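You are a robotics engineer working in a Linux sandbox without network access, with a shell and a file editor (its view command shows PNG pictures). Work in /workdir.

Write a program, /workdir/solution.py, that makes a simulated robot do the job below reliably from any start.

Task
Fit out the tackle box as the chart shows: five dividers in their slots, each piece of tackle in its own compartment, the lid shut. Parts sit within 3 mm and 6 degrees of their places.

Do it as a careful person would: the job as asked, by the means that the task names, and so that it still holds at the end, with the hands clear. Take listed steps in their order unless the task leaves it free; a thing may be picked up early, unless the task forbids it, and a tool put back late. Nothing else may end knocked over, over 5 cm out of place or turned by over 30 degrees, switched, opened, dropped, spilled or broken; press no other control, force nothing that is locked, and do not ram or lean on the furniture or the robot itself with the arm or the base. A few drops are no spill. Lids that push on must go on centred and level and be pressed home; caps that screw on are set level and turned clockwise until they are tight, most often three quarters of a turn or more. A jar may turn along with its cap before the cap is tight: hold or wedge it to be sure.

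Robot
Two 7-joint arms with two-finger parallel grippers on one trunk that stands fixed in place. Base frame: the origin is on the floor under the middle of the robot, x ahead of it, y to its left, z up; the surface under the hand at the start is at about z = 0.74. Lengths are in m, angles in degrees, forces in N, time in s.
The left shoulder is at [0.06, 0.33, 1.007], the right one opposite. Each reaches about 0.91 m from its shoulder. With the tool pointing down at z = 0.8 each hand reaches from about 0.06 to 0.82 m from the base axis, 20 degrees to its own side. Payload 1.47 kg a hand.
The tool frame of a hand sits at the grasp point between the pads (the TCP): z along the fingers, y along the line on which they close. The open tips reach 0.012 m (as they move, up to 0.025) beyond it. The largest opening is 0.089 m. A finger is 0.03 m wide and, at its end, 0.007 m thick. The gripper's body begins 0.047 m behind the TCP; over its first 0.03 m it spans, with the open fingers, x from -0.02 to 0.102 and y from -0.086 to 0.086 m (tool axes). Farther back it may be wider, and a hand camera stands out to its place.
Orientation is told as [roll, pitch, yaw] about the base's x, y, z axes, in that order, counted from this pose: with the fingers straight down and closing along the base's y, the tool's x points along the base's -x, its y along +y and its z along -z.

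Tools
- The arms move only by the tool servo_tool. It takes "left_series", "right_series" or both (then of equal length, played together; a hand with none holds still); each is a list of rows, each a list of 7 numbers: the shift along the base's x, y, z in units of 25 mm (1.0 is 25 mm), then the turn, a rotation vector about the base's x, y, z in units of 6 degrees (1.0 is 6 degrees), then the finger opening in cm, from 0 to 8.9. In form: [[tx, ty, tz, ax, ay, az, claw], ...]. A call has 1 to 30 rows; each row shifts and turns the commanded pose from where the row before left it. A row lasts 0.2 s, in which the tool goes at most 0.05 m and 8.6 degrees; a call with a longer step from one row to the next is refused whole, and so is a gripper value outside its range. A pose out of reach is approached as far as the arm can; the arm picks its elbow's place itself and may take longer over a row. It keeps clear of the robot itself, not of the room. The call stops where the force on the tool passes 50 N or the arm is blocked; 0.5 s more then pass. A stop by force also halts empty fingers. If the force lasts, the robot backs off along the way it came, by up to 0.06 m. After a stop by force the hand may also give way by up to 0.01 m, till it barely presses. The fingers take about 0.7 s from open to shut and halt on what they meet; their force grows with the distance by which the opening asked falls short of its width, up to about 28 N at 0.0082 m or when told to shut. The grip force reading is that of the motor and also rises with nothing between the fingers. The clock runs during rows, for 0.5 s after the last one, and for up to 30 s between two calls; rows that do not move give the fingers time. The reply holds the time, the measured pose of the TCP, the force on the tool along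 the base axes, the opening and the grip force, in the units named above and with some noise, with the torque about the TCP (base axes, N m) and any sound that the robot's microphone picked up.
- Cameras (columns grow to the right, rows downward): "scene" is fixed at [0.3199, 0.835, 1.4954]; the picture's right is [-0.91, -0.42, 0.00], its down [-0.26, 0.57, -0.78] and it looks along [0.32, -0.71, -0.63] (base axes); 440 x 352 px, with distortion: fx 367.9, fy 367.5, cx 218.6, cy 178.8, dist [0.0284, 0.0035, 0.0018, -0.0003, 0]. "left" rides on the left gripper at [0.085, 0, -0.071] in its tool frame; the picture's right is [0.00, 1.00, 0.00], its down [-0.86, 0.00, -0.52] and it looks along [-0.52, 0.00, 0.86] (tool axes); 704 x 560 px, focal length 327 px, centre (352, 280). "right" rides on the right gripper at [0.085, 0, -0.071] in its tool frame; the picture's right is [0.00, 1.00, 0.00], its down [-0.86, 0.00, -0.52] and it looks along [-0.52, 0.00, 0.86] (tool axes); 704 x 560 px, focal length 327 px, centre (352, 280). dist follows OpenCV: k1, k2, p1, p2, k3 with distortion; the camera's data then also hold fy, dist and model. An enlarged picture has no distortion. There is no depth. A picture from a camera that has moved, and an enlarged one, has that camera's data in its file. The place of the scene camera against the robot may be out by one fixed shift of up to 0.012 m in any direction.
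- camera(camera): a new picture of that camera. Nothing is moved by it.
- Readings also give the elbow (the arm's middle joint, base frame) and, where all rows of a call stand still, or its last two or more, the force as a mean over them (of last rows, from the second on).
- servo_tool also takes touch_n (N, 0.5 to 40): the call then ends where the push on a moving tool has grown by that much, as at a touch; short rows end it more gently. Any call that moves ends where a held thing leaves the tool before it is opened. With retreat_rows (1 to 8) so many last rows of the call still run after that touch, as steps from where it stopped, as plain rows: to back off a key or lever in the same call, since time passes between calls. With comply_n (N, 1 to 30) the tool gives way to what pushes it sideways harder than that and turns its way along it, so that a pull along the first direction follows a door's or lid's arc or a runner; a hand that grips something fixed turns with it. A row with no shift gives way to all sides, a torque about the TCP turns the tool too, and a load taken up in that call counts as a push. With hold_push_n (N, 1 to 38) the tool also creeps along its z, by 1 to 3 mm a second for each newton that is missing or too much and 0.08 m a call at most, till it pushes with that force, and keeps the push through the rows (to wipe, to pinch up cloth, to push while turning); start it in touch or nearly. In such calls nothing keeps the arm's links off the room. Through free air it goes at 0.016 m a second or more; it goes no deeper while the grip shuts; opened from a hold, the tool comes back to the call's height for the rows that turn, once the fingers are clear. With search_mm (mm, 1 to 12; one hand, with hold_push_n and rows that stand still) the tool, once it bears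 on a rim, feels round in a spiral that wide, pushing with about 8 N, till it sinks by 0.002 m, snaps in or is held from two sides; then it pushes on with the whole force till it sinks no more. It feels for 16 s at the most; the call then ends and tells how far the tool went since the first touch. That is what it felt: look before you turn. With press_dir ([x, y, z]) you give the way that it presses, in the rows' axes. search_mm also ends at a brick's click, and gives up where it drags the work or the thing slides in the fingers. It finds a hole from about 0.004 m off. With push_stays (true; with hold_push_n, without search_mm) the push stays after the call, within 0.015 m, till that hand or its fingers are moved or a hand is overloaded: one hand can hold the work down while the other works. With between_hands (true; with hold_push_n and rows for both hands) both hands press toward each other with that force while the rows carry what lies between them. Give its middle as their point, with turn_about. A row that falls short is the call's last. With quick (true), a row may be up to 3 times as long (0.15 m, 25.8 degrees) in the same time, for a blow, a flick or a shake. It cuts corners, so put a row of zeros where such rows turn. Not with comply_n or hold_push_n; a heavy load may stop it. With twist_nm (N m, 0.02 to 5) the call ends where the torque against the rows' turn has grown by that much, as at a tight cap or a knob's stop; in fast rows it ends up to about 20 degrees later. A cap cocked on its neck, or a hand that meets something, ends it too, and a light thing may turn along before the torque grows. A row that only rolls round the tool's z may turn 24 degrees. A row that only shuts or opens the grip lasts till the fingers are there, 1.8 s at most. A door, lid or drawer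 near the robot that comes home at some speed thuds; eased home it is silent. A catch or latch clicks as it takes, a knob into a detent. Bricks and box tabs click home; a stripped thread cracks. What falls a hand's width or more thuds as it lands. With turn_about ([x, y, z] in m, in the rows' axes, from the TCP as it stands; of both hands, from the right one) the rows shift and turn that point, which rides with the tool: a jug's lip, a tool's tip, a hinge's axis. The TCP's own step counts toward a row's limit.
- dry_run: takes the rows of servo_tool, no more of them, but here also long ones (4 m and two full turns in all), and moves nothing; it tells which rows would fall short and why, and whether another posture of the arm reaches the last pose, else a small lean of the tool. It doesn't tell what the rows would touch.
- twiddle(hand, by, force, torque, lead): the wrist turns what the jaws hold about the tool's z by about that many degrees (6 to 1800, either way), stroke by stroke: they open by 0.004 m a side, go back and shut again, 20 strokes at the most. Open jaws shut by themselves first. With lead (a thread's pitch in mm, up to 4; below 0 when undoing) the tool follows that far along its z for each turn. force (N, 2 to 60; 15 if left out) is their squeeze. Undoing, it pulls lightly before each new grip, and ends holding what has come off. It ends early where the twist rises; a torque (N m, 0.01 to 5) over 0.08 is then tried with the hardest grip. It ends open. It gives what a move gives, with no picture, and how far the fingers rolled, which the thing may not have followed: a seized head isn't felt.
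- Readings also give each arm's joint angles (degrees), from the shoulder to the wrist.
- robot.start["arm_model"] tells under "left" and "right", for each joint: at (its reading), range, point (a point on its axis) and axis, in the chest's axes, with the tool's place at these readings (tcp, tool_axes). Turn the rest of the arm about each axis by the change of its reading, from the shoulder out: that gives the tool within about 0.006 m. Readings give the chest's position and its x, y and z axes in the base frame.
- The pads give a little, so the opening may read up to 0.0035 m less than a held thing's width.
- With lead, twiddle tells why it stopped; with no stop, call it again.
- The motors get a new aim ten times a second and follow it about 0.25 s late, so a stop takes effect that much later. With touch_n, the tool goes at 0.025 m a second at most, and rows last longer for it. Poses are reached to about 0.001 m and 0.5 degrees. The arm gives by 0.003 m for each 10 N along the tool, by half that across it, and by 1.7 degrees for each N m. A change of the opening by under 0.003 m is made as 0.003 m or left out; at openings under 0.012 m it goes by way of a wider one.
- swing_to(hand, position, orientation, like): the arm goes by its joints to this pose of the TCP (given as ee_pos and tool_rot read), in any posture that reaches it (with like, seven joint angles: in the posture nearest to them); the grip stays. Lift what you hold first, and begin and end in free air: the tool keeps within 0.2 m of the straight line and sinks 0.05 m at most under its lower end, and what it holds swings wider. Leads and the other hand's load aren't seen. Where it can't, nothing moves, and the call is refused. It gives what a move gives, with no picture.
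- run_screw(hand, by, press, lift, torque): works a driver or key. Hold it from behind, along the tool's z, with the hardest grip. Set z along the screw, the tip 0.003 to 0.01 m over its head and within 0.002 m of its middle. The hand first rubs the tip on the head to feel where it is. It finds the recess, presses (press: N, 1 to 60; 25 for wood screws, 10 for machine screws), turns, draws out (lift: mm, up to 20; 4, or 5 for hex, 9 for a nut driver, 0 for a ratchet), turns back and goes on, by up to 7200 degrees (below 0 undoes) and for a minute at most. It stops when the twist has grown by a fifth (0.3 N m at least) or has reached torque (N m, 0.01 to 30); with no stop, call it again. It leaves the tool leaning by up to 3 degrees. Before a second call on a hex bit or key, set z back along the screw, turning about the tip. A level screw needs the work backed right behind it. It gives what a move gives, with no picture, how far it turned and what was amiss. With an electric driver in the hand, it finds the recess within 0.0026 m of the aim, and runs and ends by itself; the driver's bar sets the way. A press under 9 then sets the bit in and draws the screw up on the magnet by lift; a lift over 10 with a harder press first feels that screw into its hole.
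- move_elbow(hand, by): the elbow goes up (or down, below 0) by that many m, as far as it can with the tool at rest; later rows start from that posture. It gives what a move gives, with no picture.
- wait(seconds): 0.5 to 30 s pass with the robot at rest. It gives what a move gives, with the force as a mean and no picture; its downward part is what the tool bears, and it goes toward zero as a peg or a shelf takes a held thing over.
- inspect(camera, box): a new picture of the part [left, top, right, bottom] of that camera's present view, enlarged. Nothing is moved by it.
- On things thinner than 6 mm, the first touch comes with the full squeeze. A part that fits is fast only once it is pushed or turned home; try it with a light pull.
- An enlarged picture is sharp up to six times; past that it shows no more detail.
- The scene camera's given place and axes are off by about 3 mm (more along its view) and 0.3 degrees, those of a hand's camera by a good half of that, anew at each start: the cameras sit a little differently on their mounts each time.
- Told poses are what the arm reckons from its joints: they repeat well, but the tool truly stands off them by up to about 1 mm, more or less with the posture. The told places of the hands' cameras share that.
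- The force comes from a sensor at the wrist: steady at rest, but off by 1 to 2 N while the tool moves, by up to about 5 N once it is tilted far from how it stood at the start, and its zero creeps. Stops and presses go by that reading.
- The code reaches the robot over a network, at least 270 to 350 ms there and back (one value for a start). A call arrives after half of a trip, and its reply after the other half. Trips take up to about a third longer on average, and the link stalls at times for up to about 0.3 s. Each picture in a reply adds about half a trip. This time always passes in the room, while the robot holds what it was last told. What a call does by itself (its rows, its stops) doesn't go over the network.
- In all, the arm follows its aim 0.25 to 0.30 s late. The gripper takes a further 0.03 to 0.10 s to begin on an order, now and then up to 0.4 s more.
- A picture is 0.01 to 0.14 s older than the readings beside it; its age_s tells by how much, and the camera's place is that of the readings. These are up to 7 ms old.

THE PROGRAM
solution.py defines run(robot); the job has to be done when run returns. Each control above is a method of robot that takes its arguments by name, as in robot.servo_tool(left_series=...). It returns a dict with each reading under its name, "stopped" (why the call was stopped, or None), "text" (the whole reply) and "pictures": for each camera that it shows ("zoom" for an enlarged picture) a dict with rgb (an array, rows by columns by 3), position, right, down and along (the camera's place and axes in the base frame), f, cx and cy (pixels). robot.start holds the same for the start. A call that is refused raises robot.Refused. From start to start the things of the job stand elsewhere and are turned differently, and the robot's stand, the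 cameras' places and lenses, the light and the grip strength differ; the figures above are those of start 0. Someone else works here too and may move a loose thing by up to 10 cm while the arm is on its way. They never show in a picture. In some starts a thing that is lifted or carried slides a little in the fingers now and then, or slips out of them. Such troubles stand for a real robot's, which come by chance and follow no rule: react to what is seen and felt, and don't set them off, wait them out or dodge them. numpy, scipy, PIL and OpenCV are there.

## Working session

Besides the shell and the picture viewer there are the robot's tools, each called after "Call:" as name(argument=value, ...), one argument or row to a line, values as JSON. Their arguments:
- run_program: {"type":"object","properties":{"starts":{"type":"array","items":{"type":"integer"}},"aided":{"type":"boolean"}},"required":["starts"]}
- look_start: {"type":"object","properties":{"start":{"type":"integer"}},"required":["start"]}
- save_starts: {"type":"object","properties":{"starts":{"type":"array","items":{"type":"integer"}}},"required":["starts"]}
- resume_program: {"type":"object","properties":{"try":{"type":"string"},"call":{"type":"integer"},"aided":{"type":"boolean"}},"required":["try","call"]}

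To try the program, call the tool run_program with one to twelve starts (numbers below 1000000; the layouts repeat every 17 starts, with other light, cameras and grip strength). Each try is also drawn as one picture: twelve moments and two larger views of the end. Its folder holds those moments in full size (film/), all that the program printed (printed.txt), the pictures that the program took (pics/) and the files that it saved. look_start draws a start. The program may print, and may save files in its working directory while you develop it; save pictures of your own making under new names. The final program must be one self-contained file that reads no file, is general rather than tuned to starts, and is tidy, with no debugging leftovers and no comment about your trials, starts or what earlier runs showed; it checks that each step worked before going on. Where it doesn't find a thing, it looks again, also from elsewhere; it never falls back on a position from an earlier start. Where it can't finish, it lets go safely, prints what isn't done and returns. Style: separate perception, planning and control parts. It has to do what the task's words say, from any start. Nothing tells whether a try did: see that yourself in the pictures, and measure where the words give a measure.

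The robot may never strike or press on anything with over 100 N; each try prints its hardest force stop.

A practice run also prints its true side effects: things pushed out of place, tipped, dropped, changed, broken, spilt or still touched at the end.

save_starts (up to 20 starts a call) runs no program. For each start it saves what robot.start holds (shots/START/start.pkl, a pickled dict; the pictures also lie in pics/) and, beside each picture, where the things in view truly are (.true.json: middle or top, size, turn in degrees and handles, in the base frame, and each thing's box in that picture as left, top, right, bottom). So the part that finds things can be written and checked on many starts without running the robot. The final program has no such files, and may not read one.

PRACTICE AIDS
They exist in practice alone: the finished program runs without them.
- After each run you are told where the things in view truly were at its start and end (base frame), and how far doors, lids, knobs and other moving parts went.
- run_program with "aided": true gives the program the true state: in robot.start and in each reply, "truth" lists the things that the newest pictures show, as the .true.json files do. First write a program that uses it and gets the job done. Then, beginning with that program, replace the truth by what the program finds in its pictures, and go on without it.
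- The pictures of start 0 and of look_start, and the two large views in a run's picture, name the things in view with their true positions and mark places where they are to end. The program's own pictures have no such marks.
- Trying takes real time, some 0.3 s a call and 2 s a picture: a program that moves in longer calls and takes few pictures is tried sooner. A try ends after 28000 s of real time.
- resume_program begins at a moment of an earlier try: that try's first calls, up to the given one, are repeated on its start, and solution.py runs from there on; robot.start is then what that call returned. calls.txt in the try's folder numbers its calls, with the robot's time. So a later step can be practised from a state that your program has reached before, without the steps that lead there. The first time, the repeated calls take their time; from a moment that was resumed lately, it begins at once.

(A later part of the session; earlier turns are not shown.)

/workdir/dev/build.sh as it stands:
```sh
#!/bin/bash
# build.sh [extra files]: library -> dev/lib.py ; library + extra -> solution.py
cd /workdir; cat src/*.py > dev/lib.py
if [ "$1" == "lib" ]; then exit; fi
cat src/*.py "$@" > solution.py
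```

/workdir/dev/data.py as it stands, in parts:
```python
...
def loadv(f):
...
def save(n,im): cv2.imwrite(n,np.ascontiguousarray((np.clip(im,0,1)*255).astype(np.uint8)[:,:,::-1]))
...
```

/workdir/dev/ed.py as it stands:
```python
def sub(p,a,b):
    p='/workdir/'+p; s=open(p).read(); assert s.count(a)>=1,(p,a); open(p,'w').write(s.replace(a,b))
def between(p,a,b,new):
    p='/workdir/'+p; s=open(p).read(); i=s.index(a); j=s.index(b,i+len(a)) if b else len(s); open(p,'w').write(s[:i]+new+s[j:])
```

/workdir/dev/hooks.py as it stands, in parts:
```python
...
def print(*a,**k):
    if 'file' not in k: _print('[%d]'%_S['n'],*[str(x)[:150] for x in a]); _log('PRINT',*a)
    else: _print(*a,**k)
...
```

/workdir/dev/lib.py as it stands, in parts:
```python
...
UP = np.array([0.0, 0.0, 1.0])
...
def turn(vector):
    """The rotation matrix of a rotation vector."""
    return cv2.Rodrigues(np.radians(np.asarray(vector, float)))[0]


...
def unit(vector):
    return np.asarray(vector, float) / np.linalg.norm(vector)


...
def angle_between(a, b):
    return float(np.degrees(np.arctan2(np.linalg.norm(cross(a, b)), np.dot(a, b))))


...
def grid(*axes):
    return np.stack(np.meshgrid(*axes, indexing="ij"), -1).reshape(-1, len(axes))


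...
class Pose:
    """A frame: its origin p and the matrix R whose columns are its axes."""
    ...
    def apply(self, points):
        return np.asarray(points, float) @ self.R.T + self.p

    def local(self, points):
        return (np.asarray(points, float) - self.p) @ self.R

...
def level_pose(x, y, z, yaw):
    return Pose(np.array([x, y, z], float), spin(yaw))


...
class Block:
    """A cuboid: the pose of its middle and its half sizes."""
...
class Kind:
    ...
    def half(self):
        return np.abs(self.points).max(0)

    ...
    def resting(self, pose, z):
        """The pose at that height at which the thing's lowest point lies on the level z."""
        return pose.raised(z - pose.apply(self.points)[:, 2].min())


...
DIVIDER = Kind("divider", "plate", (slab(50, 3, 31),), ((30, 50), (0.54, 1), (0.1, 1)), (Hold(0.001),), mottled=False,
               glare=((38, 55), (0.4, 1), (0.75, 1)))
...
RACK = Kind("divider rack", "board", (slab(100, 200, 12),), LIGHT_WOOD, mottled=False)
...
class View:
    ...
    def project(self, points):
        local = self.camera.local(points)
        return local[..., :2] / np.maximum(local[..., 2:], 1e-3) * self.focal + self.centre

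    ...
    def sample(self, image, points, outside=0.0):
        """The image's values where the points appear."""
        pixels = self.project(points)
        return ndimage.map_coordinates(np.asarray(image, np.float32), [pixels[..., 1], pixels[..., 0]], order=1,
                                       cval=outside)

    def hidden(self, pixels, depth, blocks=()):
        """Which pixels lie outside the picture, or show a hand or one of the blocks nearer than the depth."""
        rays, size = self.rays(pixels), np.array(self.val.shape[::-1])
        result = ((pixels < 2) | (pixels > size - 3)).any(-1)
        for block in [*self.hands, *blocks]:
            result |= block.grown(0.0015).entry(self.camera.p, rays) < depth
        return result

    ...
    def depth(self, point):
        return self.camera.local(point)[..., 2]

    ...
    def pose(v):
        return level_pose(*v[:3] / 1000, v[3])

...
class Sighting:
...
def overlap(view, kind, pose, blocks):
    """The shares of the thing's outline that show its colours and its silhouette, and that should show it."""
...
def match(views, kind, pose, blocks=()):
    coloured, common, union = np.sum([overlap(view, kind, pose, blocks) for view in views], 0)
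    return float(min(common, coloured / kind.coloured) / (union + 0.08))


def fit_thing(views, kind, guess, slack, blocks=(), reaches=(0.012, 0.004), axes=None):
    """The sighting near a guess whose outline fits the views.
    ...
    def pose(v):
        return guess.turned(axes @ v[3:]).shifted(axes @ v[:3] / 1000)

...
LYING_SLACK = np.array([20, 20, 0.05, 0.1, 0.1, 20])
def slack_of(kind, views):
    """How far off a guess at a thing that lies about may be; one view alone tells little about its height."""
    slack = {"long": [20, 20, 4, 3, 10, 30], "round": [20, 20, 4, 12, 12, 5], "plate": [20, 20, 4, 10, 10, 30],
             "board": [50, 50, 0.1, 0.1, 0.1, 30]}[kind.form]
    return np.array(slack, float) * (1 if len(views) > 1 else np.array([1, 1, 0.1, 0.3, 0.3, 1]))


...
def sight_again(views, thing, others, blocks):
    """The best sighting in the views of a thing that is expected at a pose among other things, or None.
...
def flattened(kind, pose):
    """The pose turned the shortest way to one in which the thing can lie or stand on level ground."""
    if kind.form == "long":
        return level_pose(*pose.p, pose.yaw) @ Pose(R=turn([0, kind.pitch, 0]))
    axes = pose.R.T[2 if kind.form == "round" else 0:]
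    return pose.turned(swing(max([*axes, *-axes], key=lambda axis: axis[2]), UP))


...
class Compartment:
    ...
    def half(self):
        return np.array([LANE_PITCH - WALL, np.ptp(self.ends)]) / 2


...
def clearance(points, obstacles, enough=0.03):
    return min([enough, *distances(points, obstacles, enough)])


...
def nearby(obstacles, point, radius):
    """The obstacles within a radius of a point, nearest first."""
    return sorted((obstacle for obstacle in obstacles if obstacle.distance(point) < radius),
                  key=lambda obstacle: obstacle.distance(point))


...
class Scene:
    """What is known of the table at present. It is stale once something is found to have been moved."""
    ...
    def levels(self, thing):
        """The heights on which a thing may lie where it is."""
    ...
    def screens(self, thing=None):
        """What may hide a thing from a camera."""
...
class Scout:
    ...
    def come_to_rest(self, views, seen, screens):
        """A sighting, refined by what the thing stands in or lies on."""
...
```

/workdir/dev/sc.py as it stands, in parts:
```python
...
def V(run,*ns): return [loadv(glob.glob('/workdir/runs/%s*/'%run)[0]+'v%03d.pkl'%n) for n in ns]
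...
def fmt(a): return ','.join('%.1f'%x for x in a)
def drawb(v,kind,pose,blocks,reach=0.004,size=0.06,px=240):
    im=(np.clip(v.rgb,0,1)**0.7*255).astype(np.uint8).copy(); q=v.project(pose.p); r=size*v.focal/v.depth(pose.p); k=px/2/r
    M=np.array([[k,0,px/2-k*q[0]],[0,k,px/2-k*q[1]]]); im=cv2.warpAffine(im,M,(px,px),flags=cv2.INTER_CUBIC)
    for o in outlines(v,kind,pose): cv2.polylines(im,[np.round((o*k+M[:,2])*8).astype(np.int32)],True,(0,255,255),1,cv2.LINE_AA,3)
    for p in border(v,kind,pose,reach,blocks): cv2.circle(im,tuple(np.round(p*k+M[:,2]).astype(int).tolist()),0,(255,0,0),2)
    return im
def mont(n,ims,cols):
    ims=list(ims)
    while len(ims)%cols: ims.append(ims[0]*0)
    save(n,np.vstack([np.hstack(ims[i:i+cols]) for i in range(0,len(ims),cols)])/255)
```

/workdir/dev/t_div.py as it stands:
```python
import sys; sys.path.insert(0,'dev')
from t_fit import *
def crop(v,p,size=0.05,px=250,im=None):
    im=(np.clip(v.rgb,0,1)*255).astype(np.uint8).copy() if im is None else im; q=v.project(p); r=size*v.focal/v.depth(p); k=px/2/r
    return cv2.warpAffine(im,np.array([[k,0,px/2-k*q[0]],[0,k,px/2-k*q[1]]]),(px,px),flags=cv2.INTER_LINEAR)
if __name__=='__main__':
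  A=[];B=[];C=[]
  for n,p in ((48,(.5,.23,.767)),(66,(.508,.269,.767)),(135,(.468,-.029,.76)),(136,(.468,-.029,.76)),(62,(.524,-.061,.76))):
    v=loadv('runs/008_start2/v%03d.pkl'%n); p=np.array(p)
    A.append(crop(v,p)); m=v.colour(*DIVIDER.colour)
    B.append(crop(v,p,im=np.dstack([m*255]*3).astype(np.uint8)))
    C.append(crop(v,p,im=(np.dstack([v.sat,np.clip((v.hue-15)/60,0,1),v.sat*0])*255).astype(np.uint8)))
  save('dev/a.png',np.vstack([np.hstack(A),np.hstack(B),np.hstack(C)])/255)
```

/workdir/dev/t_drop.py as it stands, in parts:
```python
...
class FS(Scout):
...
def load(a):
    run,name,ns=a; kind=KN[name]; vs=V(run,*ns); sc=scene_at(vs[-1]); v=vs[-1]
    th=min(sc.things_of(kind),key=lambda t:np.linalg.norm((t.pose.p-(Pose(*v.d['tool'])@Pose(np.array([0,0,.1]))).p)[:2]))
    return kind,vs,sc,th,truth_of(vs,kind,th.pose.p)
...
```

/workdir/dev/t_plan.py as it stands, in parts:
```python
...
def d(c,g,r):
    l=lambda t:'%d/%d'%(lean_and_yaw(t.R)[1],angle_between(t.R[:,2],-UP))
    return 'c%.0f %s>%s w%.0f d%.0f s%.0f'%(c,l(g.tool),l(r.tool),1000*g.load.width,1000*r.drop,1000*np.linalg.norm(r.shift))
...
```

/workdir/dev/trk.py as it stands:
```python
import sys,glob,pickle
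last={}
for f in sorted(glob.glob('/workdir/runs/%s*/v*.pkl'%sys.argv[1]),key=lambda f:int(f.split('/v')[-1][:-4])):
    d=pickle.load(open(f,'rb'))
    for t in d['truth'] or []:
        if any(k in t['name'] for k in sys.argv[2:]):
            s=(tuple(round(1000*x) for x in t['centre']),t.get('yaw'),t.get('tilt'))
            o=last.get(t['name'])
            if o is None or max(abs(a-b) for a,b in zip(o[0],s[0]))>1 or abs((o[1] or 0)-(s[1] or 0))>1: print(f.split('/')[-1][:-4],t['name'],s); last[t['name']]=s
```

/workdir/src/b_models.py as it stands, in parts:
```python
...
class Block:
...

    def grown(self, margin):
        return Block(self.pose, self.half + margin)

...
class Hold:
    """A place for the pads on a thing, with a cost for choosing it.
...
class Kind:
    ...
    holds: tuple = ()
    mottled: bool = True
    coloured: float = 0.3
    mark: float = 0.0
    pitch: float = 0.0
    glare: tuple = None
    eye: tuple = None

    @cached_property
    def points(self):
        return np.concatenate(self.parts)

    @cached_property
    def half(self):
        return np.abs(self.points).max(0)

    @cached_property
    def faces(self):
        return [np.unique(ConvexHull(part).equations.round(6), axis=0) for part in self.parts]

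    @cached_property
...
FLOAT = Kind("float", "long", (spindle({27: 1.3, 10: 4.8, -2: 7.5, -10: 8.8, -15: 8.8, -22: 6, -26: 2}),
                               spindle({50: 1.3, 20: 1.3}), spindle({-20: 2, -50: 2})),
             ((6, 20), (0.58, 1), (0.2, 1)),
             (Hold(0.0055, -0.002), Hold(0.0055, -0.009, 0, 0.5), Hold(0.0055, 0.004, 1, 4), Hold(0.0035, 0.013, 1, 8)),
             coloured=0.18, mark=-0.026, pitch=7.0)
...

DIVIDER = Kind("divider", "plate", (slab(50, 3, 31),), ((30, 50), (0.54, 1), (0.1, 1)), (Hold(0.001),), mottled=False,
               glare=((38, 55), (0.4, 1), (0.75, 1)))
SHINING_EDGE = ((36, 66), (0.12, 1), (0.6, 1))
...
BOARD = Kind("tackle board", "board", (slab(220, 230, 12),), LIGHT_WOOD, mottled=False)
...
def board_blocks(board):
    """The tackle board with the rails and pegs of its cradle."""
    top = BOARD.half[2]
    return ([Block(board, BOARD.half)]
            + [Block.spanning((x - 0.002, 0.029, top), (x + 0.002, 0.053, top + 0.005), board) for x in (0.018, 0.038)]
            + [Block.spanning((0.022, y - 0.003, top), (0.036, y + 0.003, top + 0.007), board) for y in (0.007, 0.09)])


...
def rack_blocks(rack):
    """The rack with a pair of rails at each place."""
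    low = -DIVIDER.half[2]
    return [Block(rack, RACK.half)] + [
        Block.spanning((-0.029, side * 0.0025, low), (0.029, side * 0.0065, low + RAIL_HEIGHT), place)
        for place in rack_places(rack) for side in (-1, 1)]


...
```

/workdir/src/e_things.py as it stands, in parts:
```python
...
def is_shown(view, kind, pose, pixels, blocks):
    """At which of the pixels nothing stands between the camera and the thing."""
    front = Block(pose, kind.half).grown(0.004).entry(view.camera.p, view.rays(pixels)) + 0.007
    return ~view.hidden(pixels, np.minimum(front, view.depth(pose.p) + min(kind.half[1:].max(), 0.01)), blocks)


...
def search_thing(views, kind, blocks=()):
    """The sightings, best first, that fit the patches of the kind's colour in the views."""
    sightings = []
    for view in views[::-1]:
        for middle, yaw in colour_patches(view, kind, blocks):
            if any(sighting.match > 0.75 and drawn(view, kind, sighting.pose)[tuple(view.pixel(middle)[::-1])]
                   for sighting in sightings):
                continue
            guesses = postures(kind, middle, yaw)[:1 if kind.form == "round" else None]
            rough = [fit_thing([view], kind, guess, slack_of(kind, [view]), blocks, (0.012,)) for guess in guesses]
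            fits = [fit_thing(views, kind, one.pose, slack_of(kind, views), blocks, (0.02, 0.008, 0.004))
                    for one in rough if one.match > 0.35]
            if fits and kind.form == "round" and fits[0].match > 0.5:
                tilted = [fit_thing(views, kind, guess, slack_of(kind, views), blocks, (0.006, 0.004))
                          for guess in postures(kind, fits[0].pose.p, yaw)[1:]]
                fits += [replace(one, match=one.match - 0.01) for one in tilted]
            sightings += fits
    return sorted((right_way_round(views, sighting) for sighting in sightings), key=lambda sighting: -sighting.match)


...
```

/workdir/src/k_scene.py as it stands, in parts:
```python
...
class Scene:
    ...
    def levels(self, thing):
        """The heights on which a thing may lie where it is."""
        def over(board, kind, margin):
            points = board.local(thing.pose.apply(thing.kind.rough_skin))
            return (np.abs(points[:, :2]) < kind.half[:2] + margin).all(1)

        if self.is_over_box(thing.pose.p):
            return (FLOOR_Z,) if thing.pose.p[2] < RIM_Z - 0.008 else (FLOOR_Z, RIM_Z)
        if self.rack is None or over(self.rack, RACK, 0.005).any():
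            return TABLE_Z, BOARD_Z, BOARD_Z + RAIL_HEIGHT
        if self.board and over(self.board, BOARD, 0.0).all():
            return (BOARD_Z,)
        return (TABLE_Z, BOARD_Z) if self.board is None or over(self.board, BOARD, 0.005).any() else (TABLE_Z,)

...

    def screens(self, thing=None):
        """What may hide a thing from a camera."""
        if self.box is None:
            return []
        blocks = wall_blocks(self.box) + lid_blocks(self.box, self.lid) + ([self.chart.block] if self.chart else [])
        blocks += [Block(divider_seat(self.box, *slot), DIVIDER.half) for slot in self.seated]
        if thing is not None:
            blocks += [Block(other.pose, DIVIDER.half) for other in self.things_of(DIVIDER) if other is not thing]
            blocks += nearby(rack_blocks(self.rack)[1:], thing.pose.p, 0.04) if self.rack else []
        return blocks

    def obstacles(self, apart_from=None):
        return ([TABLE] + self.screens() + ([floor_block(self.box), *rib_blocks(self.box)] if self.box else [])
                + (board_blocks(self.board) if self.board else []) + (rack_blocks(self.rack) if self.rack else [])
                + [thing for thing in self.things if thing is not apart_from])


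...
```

```bash
cd /workdir && for r in runs/025_* runs/029_* runs/031_* runs/032_* runs/033_* runs/036_*; do echo "$(basename $r): $(awk '/PRINT DROP/{d=1;next} /left the tool/{match($0,/row [0-9]+/); row=substr($0,RSTART,RLENGTH)} /slipped out/{ if(!d){ s=$0; sub(/.*Setback: the /,"",s); sub(/ slipped.*/,"",s); printf "%s(%s) ", s,row}; d=0; row=""} /in_hand/{ if (match($0,/moved [0-9.]+mm [0-9.]+deg/)) {m=substr($0,RSTART+6,RLENGTH-6); split(m,a,/mm /); if (a[1]+0>2.5|| a[2]+0>4) printf "[slide %s] ", m}}' $r/log.txt)"; done
```

```text
025_start12: [slide 2.8mm 0.8deg] 
025_start13: minnow(row 1) crank(row 1) [slide 11.4mm 4.1deg] 
025_start15: [slide 2.9mm 1.4deg] divider(row 6) [slide 3.7mm 0.3deg] [slide 3.6mm 1.3deg] 
025_start4: divider(row 3) 
029_start13: [slide 2.6mm 0.9deg] divider(row 6) 
029_start17: 
029_start18: [slide 2.6mm 0.6deg] divider(row 6) 
029_start19: [slide 2.8mm 0.7deg] 
031_start20: 
031_start21: 
031_start22: 
031_start23: [slide 2.6mm 0.6deg] 
031_start24: 
031_start34: divider(row 6) 
032_start20: 
032_start25: 
032_start26: 
032_start34: [slide 12.0mm 2.2deg] 
033_start27: divider(row 5) crank(row 5) [slide 7.6mm 13.7deg] [slide 1.0mm 24.4deg] 
033_start28: [slide 2.6mm 0.7deg] 
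033_start29: 
033_start31: [slide 2.8mm 0.2deg] 
033_start32: 
033_start33: 
036_start35: [slide 2.6mm 0.7deg] [slide 3.6mm 1.2deg] 
036_start37: divider(row 6) divider(row 6) [slide 2.9mm 2.1deg] divider(row 6) 
036_start45: divider(row 6) divider(row 6) bead tub(row 5) leader spool(row 6) 
036_start49: divider(row 6) divider(row 6) [slide 3.9mm 0.2deg] popper(row 4) 
```

```bash
cd /workdir && cat > dev/t_fl.py <<'E'
import os; os.environ['OMP_NUM_THREADS']='1'
from t_drop import *
ims=[]
for ns in ((631,634),(645,648),(660,664),(704,707)):
    kind,vs,sc,th,t=load(('036_start45','float',ns)); bl=sc.screens(th)
    true=level_pose(*t['centre'],t['yaw']+180)@Pose(R=turn([0,7,0]))
    near=fit_thing(vs,kind,true,slack_of(kind,vs),bl); s=sight_again(vs,th,sc.things,bl)
    print(ns,'true',match(vs,kind,true,bl),[overlap(v,kind,true,bl).round(2) for v in vs],'near',near.match,fmt((near.pose.p-true.p)*1000),'got',s.match,[overlap(v,kind,s.pose,bl).round(2) for v in vs])
    for v in vs: ims+=[drawb(v,kind,true,bl,0.008,0.06,300),drawb(v,kind,s.pose,bl,0.004,0.06,300)]
mont('dev/a.png',ims[:12],4)
E
python3 dev/t_fl.py
```

```text
(631, 634) true 0.597053080654171 [array([0.22, 0.67, 1.13]), array([0.44, 0.75, 1.16])] near 0.6281773237236117 -0.9,-4.0,0.6 got 0.6621839685651906 [array([0.26, 0.85, 1.15]), array([0.39, 0.69, 1.11])]
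(645, 648) true 0.6570383732830974 [array([0.3 , 0.6 , 1.13]), array([0.63, 0.96, 1.17])] near 0.7191546663707271 -3.3,-2.1,6.9 got 0.661449293986806 [array([0.31, 0.61, 1.08]), array([0.57, 0.92, 1.15])]
(660, 664) true 0.747295573836231 [array([0.47, 0.92, 1.27]), array([0.42, 0.98, 1.2 ])] near 0.8257804063932755 -1.7,-1.2,1.3 got 0.7689035482589217 [array([0.42, 0.89, 1.12]), array([0.41, 0.93, 1.17])]
(704, 707) true 0.7176095197417606 [array([0.57, 0.95, 1.25]), array([0.44, 0.78, 1.09])] near 0.7402131818610252 -0.6,-5.3,4.8 got 0.7349609367949451 [array([0.49, 0.91, 1.08]), array([0.42, 0.72, 1.06])]
```

View /workdir/dev/a.png

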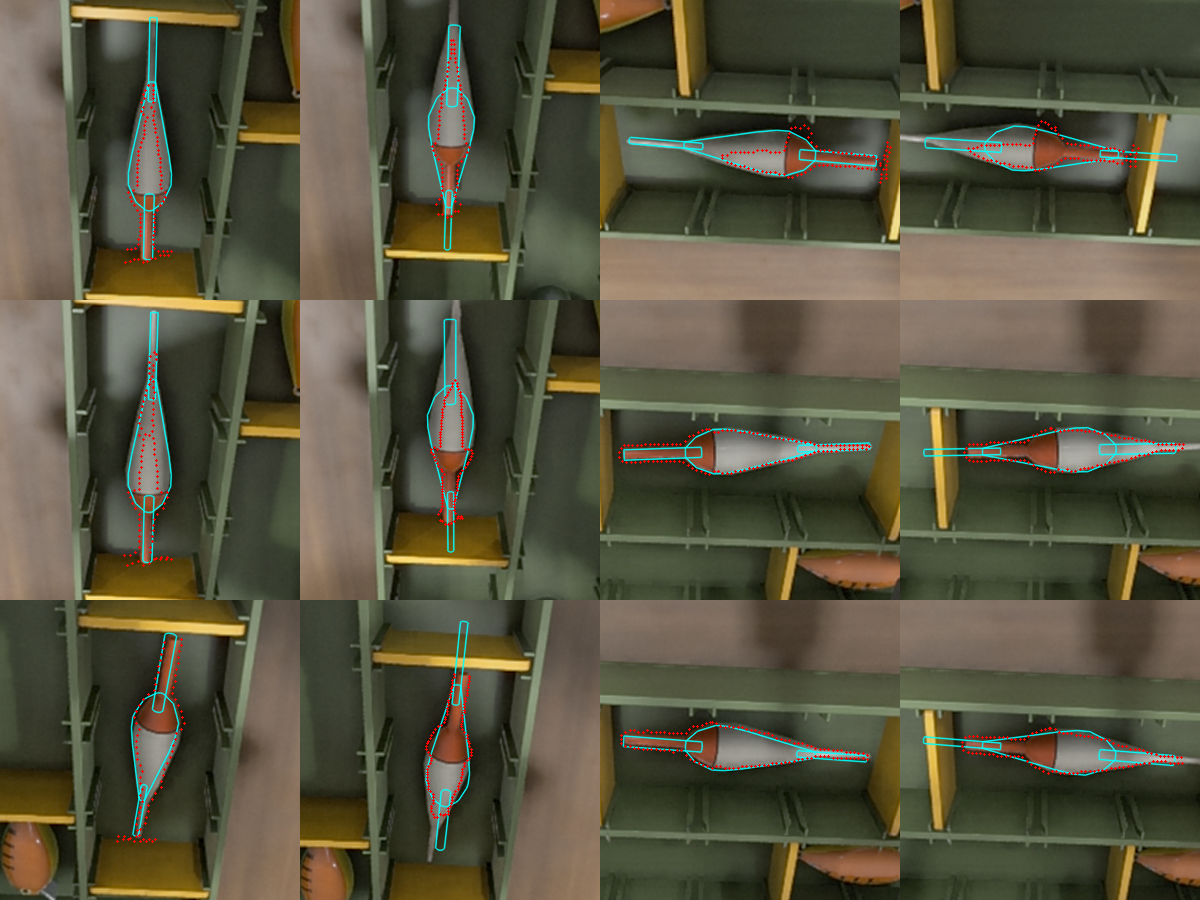

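```bash
cd /workdir && python3 dev/trk.py 036_start45 divider 2>/dev/null | head -5; cat > dev/t_fl.py <<'E'
import os; os.environ['OMP_NUM_THREADS']='1'
from t_drop import *
ims=[]
for ns in ((57,60),(70,73),(80,83),(100,103),(114,117),(126,129),(170,173)):
    kind,vs,sc,th,t=load(('036_start45','divider',ns)); bl=sc.screens(th)
    s=sight_again(vs,th,sc.things,bl); s2=FS(sc).come_to_rest(vs,s,bl)
    print(ns,t['centre'],t['foot_top_z'],t['yaw'],t['tilt'],'got %.2f'%s.match,fmt((s.pose.p-t['centre'])*1000),'rest %.2f'%s2.match,fmt((s2.pose.p-t['centre'])*1000),sc.levels(s))
    for v in vs: ims+=[drawb(v,kind,s2.pose,bl,0.004,0.05,240)]
for n in (76,88,97):
    try: v=V('036_start45',n)[0]; ims.append(drawb(v,kind,s2.pose,bl,0.004,0.05,240))
    except Exception as e: pass
mont('dev/a.png',ims,6)
E
python3 dev/t_fl.py
```

```text
v006 yellow divider ((605, 333, 767), -91.0, 0)
v006 yellow divider ((604, 293, 767), -91.0, 0)
v006 yellow divider ((604, 253, 767), -91.0, 0)
v006 yellow divider ((603, 213, 767), -91.0, 0)
v006 yellow divider ((602, 173, 767), -91.0, 0)
(57, 60) [0.6, 0.133, 0.741] [0.74, 0.743] -89.0 90 got 0.63 2.9,-8.9,26.8 rest 0.58 1.7,-7.5,20.7 (0.74,)
(70, 73) [0.6, 0.133, 0.741] [0.74, 0.743] -89.0 90 got 0.72 -0.1,-5.7,-1.2 rest 0.70 0.2,-4.5,0.5 (0.74,)
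(80, 83) [0.6, 0.133, 0.741] [0.74, 0.743] -89.0 90 got 0.89 0.6,3.5,1.2 rest 0.89 0.8,4.1,0.5 (0.74, np.float64(0.752), np.float64(0.76))
(100, 103) [0.6, 0.133, 0.741] [0.74, 0.743] -89.0 90 got 0.68 2.5,0.4,6.0 rest 0.74 3.4,-1.4,12.5 (0.74, np.float64(0.752), np.float64(0.76))
(114, 117) [0.6, 0.133, 0.741] [0.74, 0.743] -89.0 90 got 0.73 1.6,-1.1,12.0 rest 0.66 1.4,-2.7,16.8 (0.74,)
(126, 129) [0.6, 0.133, 0.741] [0.74, 0.743] -89.0 90 got 0.69 -0.7,-1.6,9.4 rest 0.63 -0.6,-3.2,13.8 (0.74,)
(170, 173) [0.6, 0.133, 0.741] [0.74, 0.743] -89.0 90 got 0.88 -3.7,-1.5,10.2 rest 0.86 -4.1,-1.9,12.5 (0.74, np.float64(0.752), np.float64(0.76))
```

View /workdir/dev/a.png

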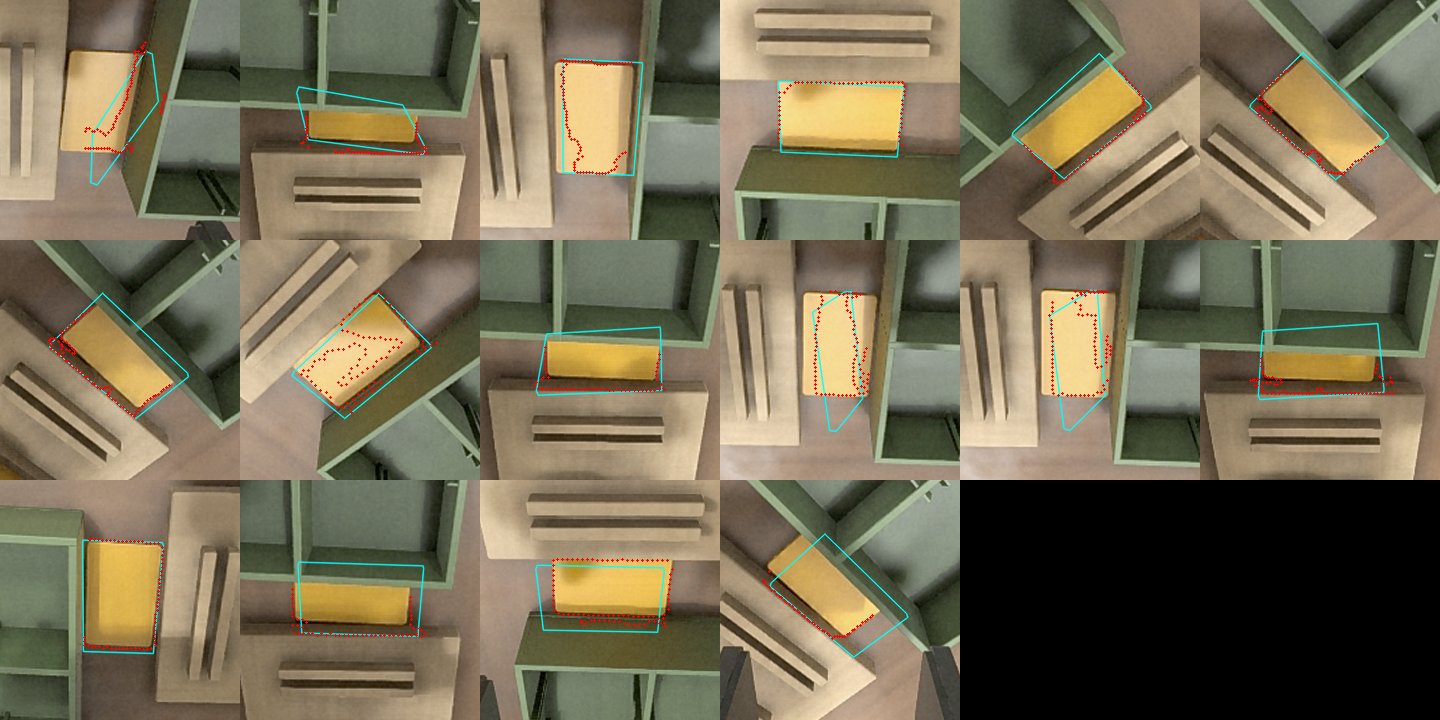

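```bash
cd /workdir && cat > dev/t_glare.py <<'E'
import os; os.environ['OMP_NUM_THREADS']='1'
from sc import *
import multiprocessing as mp
def one(f):
    v=loadv(f); T=v.d['truth'] or []; out=[]
    if not v.d['box'] or not v.d.get('rack'): return out
    sc=Scene(Pose(*v.d['box'])); bl=sc.screens()
    def samp(pts,extra=()):
        px=v.project(pts); ok=~v.hidden(px,v.depth(pts)-0.004,[*bl,*extra])&(v.depth(pts)>0.05)&(v.depth(pts)<0.3)
        return np.column_stack([v.sample(x,pts[ok]) for x in (v.hue,v.sat,v.val*v.d['white'].max())]) if ok.sum()>5 else np.zeros((0,3))
    divs=[t for t in T if t['name']=='yellow divider']
    for t in divs:
        if t['tilt']==90 and t['foot_top_z'][1]-t['foot_top_z'][0]<0.005:
            out.append(('div',f,samp(np.array(t['centre'])+np.pad(grid(*[np.linspace(-.009,.009,7)]*2),((0,0),(0,1)),constant_values=0.0015))))
    for t in T:
        if t['name']=='divider board':
            rack=level_pose(*t['centre'][:2],.746,t['yaw']+90)
            out.append(('wood',f,samp(rack.apply(grid([-.043,-.037,.037,.043],np.linspace(-.09,.09,15),[0.006])),[Block(Pose(np.array(d['centre'])),np.array([.028,.028,.018])) if d['tilt']>5 else Block(level_pose(*d['centre'],d['yaw']+90),DIVIDER.half+.002) for d in divs])))
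    return out
fs=[f for r in sorted(glob.glob('runs/03[1-6]_*'))+sorted(glob.glob('runs/029_*')) for f in sorted(glob.glob(r+'/v*.pkl')) if int(f.split('/v')[1][:-4])<280]
with mp.Pool(2) as p: R=[x for r in p.map(one,fs,20) for x in r if len(x[2])]
pickle.dump(R,open('dev/glare.pkl','wb'))
im=np.ones((500,1000,3),np.uint8)*255
for k,col in (('wood',(120,120,120)),('div',(255,0,0))):
    P=np.concatenate([x[2] for x in R if x[0]==k]); print(k,len(P))
    for h,s,v in P:
        im[int(np.clip(499-v*480,0,499)),int(np.clip(s*499,0,499))]=col
        if v>.75: im[int(np.clip(499-(h-20)*12,0,499)),500+int(np.clip(s*499,0,499))]=col
for g in range(0,1000,50): im[::4,g]=(0,0,255)
for v in np.arange(.5,1.01,.1): im[int(499-v*480),:500:4]=(0,0,255)
for h in range(25,60,5): im[int(499-(h-20)*12),500::4]=(0,0,255)
save('dev/a.png',im/255)
E
time python3 dev/t_glare.py
```

```text
wood 17985
div 7509
real	0m19.691s
user	0m20.777s
sys	0m12.903s
```

View /workdir/dev/a.png

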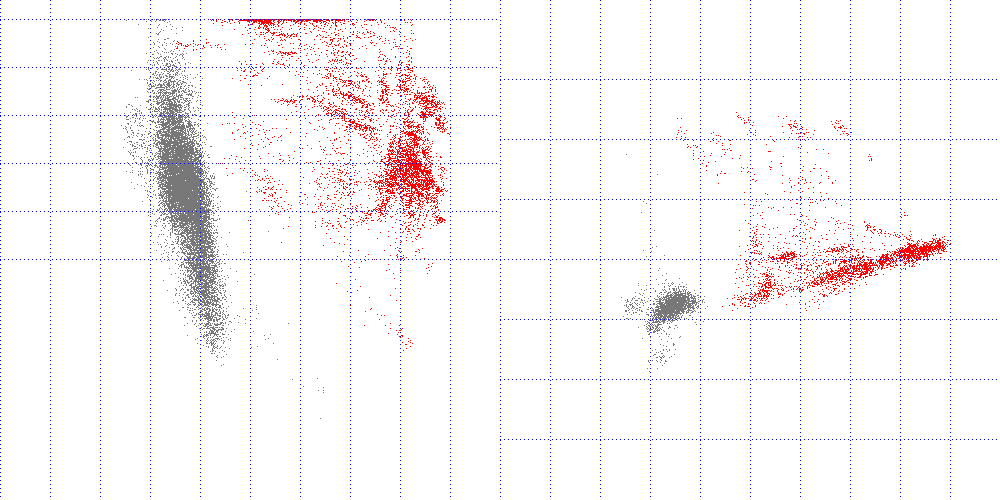

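```bash
cd /workdir && cat > dev/t_glare2.py <<'E'
import os; os.environ['OMP_NUM_THREADS']='1'
from sc import *
import multiprocessing as mp
def one(f):
    v=loadv(f); T=v.d['truth'] or []; out=[]
    if not v.d['box'] or not v.d.get('rack'): return out
    sc=Scene(Pose(*v.d['box'])); bl=sc.screens()
    def samp(pts,extra=()):
        px=v.project(pts); ok=~v.hidden(px,v.depth(pts)-0.008,[*bl,*extra])&(v.depth(pts)>0.05)&(v.depth(pts)<0.22)
        return np.column_stack([v.sample(x,pts[ok]) for x in (v.hue,v.sat,v.val)]) if ok.sum()>3 else np.zeros((0,3))
    divs=[t for t in T if t['name']=='yellow divider']; B=[Block(level_pose(*d['centre'],d['yaw']+90),DIVIDER.half) for d in divs]
    for t,b in zip(divs,B):
        if t['tilt']==0 and t['centre'][2]<.77:
            side=np.sign(b.pose.local(v.camera.p)[1])
            if abs(unit(b.pose.local(v.camera.p))[1])>.3: out.append(('div',f,samp(b.pose.apply(grid(np.linspace(-.015,.015,5),[side*.0015],[-.001,.004,.009])),[x for x in B if x is not b])))
    for t in T:
        if t['name']=='divider board' and all(d['tilt']==0 for d in divs):
            rack=level_pose(*t['centre'][:2],.746,t['yaw']+90); c=rack.local(v.camera.p)
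            for ax in (0,1):
                p=np.zeros((9,3)); p[:,ax]=np.sign(c[ax])*RACK.half[ax]; p[:,1-ax]=np.linspace(-.9,.9,9)*RACK.half[1-ax]
                if (abs(c[ax])-RACK.half[ax])/np.linalg.norm(c)>.3: out.append(('wood',f,samp(rack.apply(p),B)))
    return out
fs=[f for r in sorted(glob.glob('runs/03[1-6]_*'))+sorted(glob.glob('runs/029_*')) for f in sorted(glob.glob(r+'/v*.pkl')) if int(f.split('/v')[1][:-4])<280]
with mp.Pool(2) as p: R=[x for r in p.map(one,fs,20) for x in r if len(x[2])]
im=np.ones((500,1000,3),np.uint8)*255
for k,col in (('div',(255,0,0)),('wood',(0,0,0))):
    P=np.concatenate([x[2] for x in R if x[0]==k]); print(k,len(P))
    for h,s,v in P:
        cv2.circle(im,(int(np.clip(s*499,0,499)),int(np.clip(499-v*480,0,499))),int(k=='wood'),col,-1)
        if s>.45: cv2.circle(im,(500+int(np.clip(s*499,0,499)),int(np.clip(499-(h-20)*12,0,499))),int(k=='wood'),col,-1)
for g in range(0,1000,50): im[::4,g]=(0,0,255)
for v in np.arange(.1,1.01,.1): im[int(499-v*480),:500:4]=(0,0,255)
for h in range(25,60,5): im[int(499-(h-20)*12),500::4]=(0,0,255)
save('dev/a.png',im/255)
E
time python3 dev/t_glare2.py
```

```text
div 13092
wood 398
real	0m20.102s
user	0m26.692s
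sys	0m10.959s
```

View /workdir/dev/a.png

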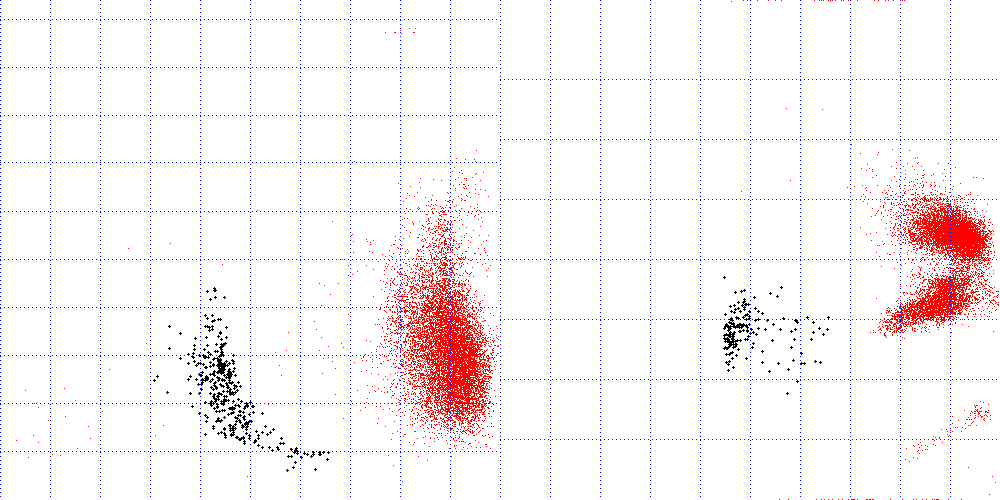

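```bash
cd /workdir && (python3 dev/t_drop.py divider 031_start34 033_start27 033_start28 033_start29 033_start31 033_start32 033_start33 036_start37 036_start45 036_start49 029_start13 029_start18 > dev/before.txt; python3 - <<'E'
import sys; sys.path.insert(0,'/workdir/dev')
from ed import *
sub('src/b_models.py','''((30, 50), (0.54, 1), (0.1, 1)), (Hold(0.001),), mottled=False,
               glare=((38, 55), (0.4, 1), (0.75, 1)))''','''((30, 50), (0.54, 1), (0.145, 1)), (Hold(0.001),),
               mottled=False, glare=((35, 55), (0.425, 1), (0.66, 1)))''')
sub('src/b_models.py','''    def grown(self, margin):''','''    @cached_property
    def top(self):
        return self.pose.p[2] + np.abs(self.pose.R[2]) @ self.half

    def grown(self, margin):''')
sub('src/e_things.py','''    return ~view.hidden(pixels, np.minimum(front, view.depth(pose.p) + min(kind.half[1:].max(), 0.01)), blocks)
''','''    depth = np.minimum(front, view.depth(pose.p) + min(kind.half[1:].max(), 0.01))
    foot = pose.apply(kind.points)[:, 2].min()
    return ~view.hidden(pixels, depth, [block for block in blocks if block.top > foot + 0.005])
''')
sub('src/k_scene.py','''            blocks += nearby(rack_blocks(self.rack)[1:], thing.pose.p, 0.04) if self.rack else []
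''','''            blocks += nearby(self.boards(), thing.pose.p, 0.04)
''')
sub('src/k_scene.py','''    def screens(self, thing=None):''','''    def boards(self):
        return (board_blocks(self.board) if self.board else []) + (rack_blocks(self.rack) if self.rack else [])

    def screens(self, thing=None):''')
sub('src/k_scene.py','''                + (board_blocks(self.board) if self.board else []) + (rack_blocks(self.rack) if self.rack else [])
                + [thing for thing in self.things if thing is not apart_from])''','''                + self.boards() + [thing for thing in self.things if thing is not apart_from])''')
sub('src/k_scene.py','''        if self.rack is None or over(self.rack, RACK, 0.005).any():''','''        edge = -0.008 if thing.kind is DIVIDER else 0.005
        if self.rack is None or over(self.rack, RACK, edge).any():''')
sub('src/k_scene.py','over(self.board, BOARD, 0.005).any()','over(self.board, BOARD, edge).any()')
sub('src/e_things.py','''            sightings += fits
''','''            sightings += [one for one in fits if kind is not FLOAT or one.pose.local(middle)[0] < kind.mark / 3]
''')
E
dev/build.sh lib; python3 dev/t_drop.py divider 031_start34 033_start27 033_start28 033_start29 033_start31 033_start32 033_start33 036_start37 036_start45 036_start49 029_start13 029_start18 > dev/after.txt; wc -l dev/before.txt dev/after.txt; echo BEFORE; grep -E 'BAD|NONE' dev/before.txt | cut -c1-150; echo AFTER;  grep -E 'BAD|NONE' dev/after.txt | cut -c1-150; python3 dev/t_fl.py )
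```

```text
   59 dev/before.txt
   59 dev/after.txt
  118 total
BEFORE
BAD 031_34 divider [145, 148] m0.88 d 2,0,3 z 8,-2 yaw 0 tilt 90/72 at [0.627, 0.26, 0.758] ft [0.752, 0.765] 0.6s
BAD 033_33 divider [198, 201] m0.84 d 1,0,3 z 8,-2 yaw 0 tilt 90/72 at [0.532, 0.281, 0.759] ft [0.752, 0.765] 0.7s
BAD 036_37 divider [166, 169] m0.78 d 0,-8,-3 z -4,-3 yaw 0 tilt 0/25 at [0.515, 0.396, 0.771] ft [0.756, 0.786] 0.5s
BAD 036_45 divider [57, 60] m0.58 d 2,-8,21 z 0,40 yaw 0 tilt 16/90 at [0.6, 0.133, 0.741] ft [0.74, 0.743] 0.7s
BAD 036_45 divider [70, 73] m0.70 d 0,-5,0 z -0,0 yaw 0 tilt 90/90 at [0.6, 0.133, 0.741] ft [0.74, 0.743] 0.6s
AFTER
BAD 031_34 divider [145, 148] m0.89 d 1,0,3 z 8,-2 yaw 0 tilt 90/72 at [0.627, 0.26, 0.758] ft [0.752, 0.765] 0.6s
BAD 033_28 divider [415, 418] m0.84 d -2,1,4 z 0,6 yaw 2 tilt 172/0 at [0.501, 0.0, 0.755] ft [0.74, 0.771] 0.5s
BAD 033_29 divider [208, 212] m0.88 d 1,-0,-6 z 0,-13 yaw 0 tilt 90/115 at [0.539, 0.147, 0.748] ft [0.74, 0.756] 0.4s
BAD 033_29 divider [223, 226] m0.91 d 0,1,2 z -0,4 yaw 0 tilt 63/113 at [0.525, 0.146, 0.747] ft [0.74, 0.755] 0.4s
BAD 033_33 divider [198, 201] m0.89 d 4,-1,8 z 8,9 yaw 0 tilt 75/72 at [0.532, 0.281, 0.759] ft [0.752, 0.765] 0.5s
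BAD 036_37 divider [166, 169] m0.77 d 0,-8,-3 z -4,-3 yaw 0 tilt 0/25 at [0.515, 0.396, 0.771] ft [0.756, 0.786] 0.6s
(57, 60) [0.6, 0.133, 0.741] [0.74, 0.743] -89.0 90 got 0.84 0.1,-0.7,0.9 rest 0.85 -0.2,-1.2,0.5 (0.74,)
(70, 73) [0.6, 0.133, 0.741] [0.74, 0.743] -89.0 90 got 0.92 0.3,-2.0,1.5 rest 0.91 0.2,-1.9,0.5 (0.74,)
(80, 83) [0.6, 0.133, 0.741] [0.74, 0.743] -89.0 90 got 0.92 0.6,3.1,1.4 rest 0.91 0.3,-0.9,0.5 (0.74,)
(100, 103) [0.6, 0.133, 0.741] [0.74, 0.743] -89.0 90 got 0.93 0.1,-1.3,0.5 rest 0.93 0.1,-1.4,0.5 (0.74,)
(114, 117) [0.6, 0.133, 0.741] [0.74, 0.743] -89.0 90 got 0.91 0.0,-1.8,1.0 rest 0.90 -0.2,-1.7,0.5 (0.74,)
(126, 129) [0.6, 0.133, 0.741] [0.74, 0.743] -89.0 90 got 0.90 -0.1,-1.9,0.8 rest 0.89 -0.3,-1.8,0.5 (0.74,)
(170, 173) [0.6, 0.133, 0.741] [0.74, 0.743] -89.0 90 got 0.93 -1.1,-1.3,4.1 rest 0.92 0.4,-0.9,0.5 (0.74,)
```

```bash
cd /workdir && cat > dev/t_fl.py <<'E'
import os; os.environ['OMP_NUM_THREADS']='1'
from t_drop import *
ims=[]
for run,ns in (('033_start28',(415,418)),('033_start29',(208,212)),('033_start29',(223,226)),('033_start33',(198,201)),('031_start34',(145,148)),('036_start37',(166,169))):
    kind,vs,sc,th,t=load((run,'divider',ns)); bl=sc.screens(th)
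    s=sight_again(vs,th,sc.things,bl); s2=FS(sc).come_to_rest(vs,s,bl)
    print(ns,t['centre'],t['foot_top_z'],t['yaw'],t['tilt'],'got %.2f'%s.match,fmt((s.pose.p-t['centre'])*1000),'t%.0f'%angle_between(s.pose.R[:,2],UP),'rest %.2f'%s2.match,fmt((s2.pose.p-t['centre'])*1000),np.round(sc.levels(s),3),'pen %.1f'%(1000*clearance(s2.pose.apply(kind.rough_skin),sc.boards())))
    for l in sc.levels(s): f=fit_thing(vs,kind,kind.resting(flattened(kind,s.pose),l),LYING_SLACK,bl,(0.007,0.004),np.eye(3)); print('     flat %.2f'%f.match,'pen %.1f'%(1000*clearance(f.pose.apply(kind.rough_skin),sc.boards())))
    for v in vs: ims+=[drawb(v,kind,s.pose,bl,0.004,0.05,240)]
mont('dev/a.png',ims,6)
E
python3 dev/t_fl.py
```

```text
(415, 418) [0.501, 0.0, 0.755] [0.74, 0.771] 178.0 0 got 0.86 -2.0,1.4,2.8 t172 rest 0.84 -2.2,1.4,3.7 [0.74] pen 30.0
     flat 0.77 pen 30.0
(208, 212) [0.539, 0.147, 0.748] [0.74, 0.756] 88.0 115 got 0.91 0.0,1.3,-1.0 t66 rest 0.88 1.5,-0.3,-6.5 [0.74] pen 0.0
     flat 0.88 pen 0.0
(223, 226) [0.525, 0.146, 0.747] [0.74, 0.755] 88.0 113 got 0.92 0.2,0.6,-0.1 t63 rest 0.91 0.2,1.0,2.4 [0.74] pen 1.5
     flat 0.83 pen -2.9
(198, 201) [0.532, 0.281, 0.759] [0.752, 0.765] -80.0 72 got 0.89 2.7,-1.0,6.0 t75 rest 0.89 3.8,-1.2,8.0 [0.74  0.752 0.76 ] pen 0.2
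     flat 0.00 pen -2.9
     flat 0.79 pen -0.5
     flat 0.84 pen -0.1
(145, 148) [0.627, 0.26, 0.758] [0.752, 0.765] -82.0 72 got 0.92 0.9,0.3,1.5 t102 rest 0.89 1.4,0.4,3.5 [0.74  0.752 0.76 ] pen -0.1
     flat 0.15 pen -2.9
     flat 0.87 pen -0.1
     flat 0.89 pen -0.1
(166, 169) [0.515, 0.396, 0.771] [0.756, 0.786] -86.0 25 got 0.87 -0.3,-1.3,-0.0 t22 rest 0.77 0.5,-7.6,-3.5 [0.74  0.752 0.76 ] pen -0.0
     flat 0.44 pen -5.8
     flat 0.42 pen -0.0
     flat 0.28 pen 1.5
```

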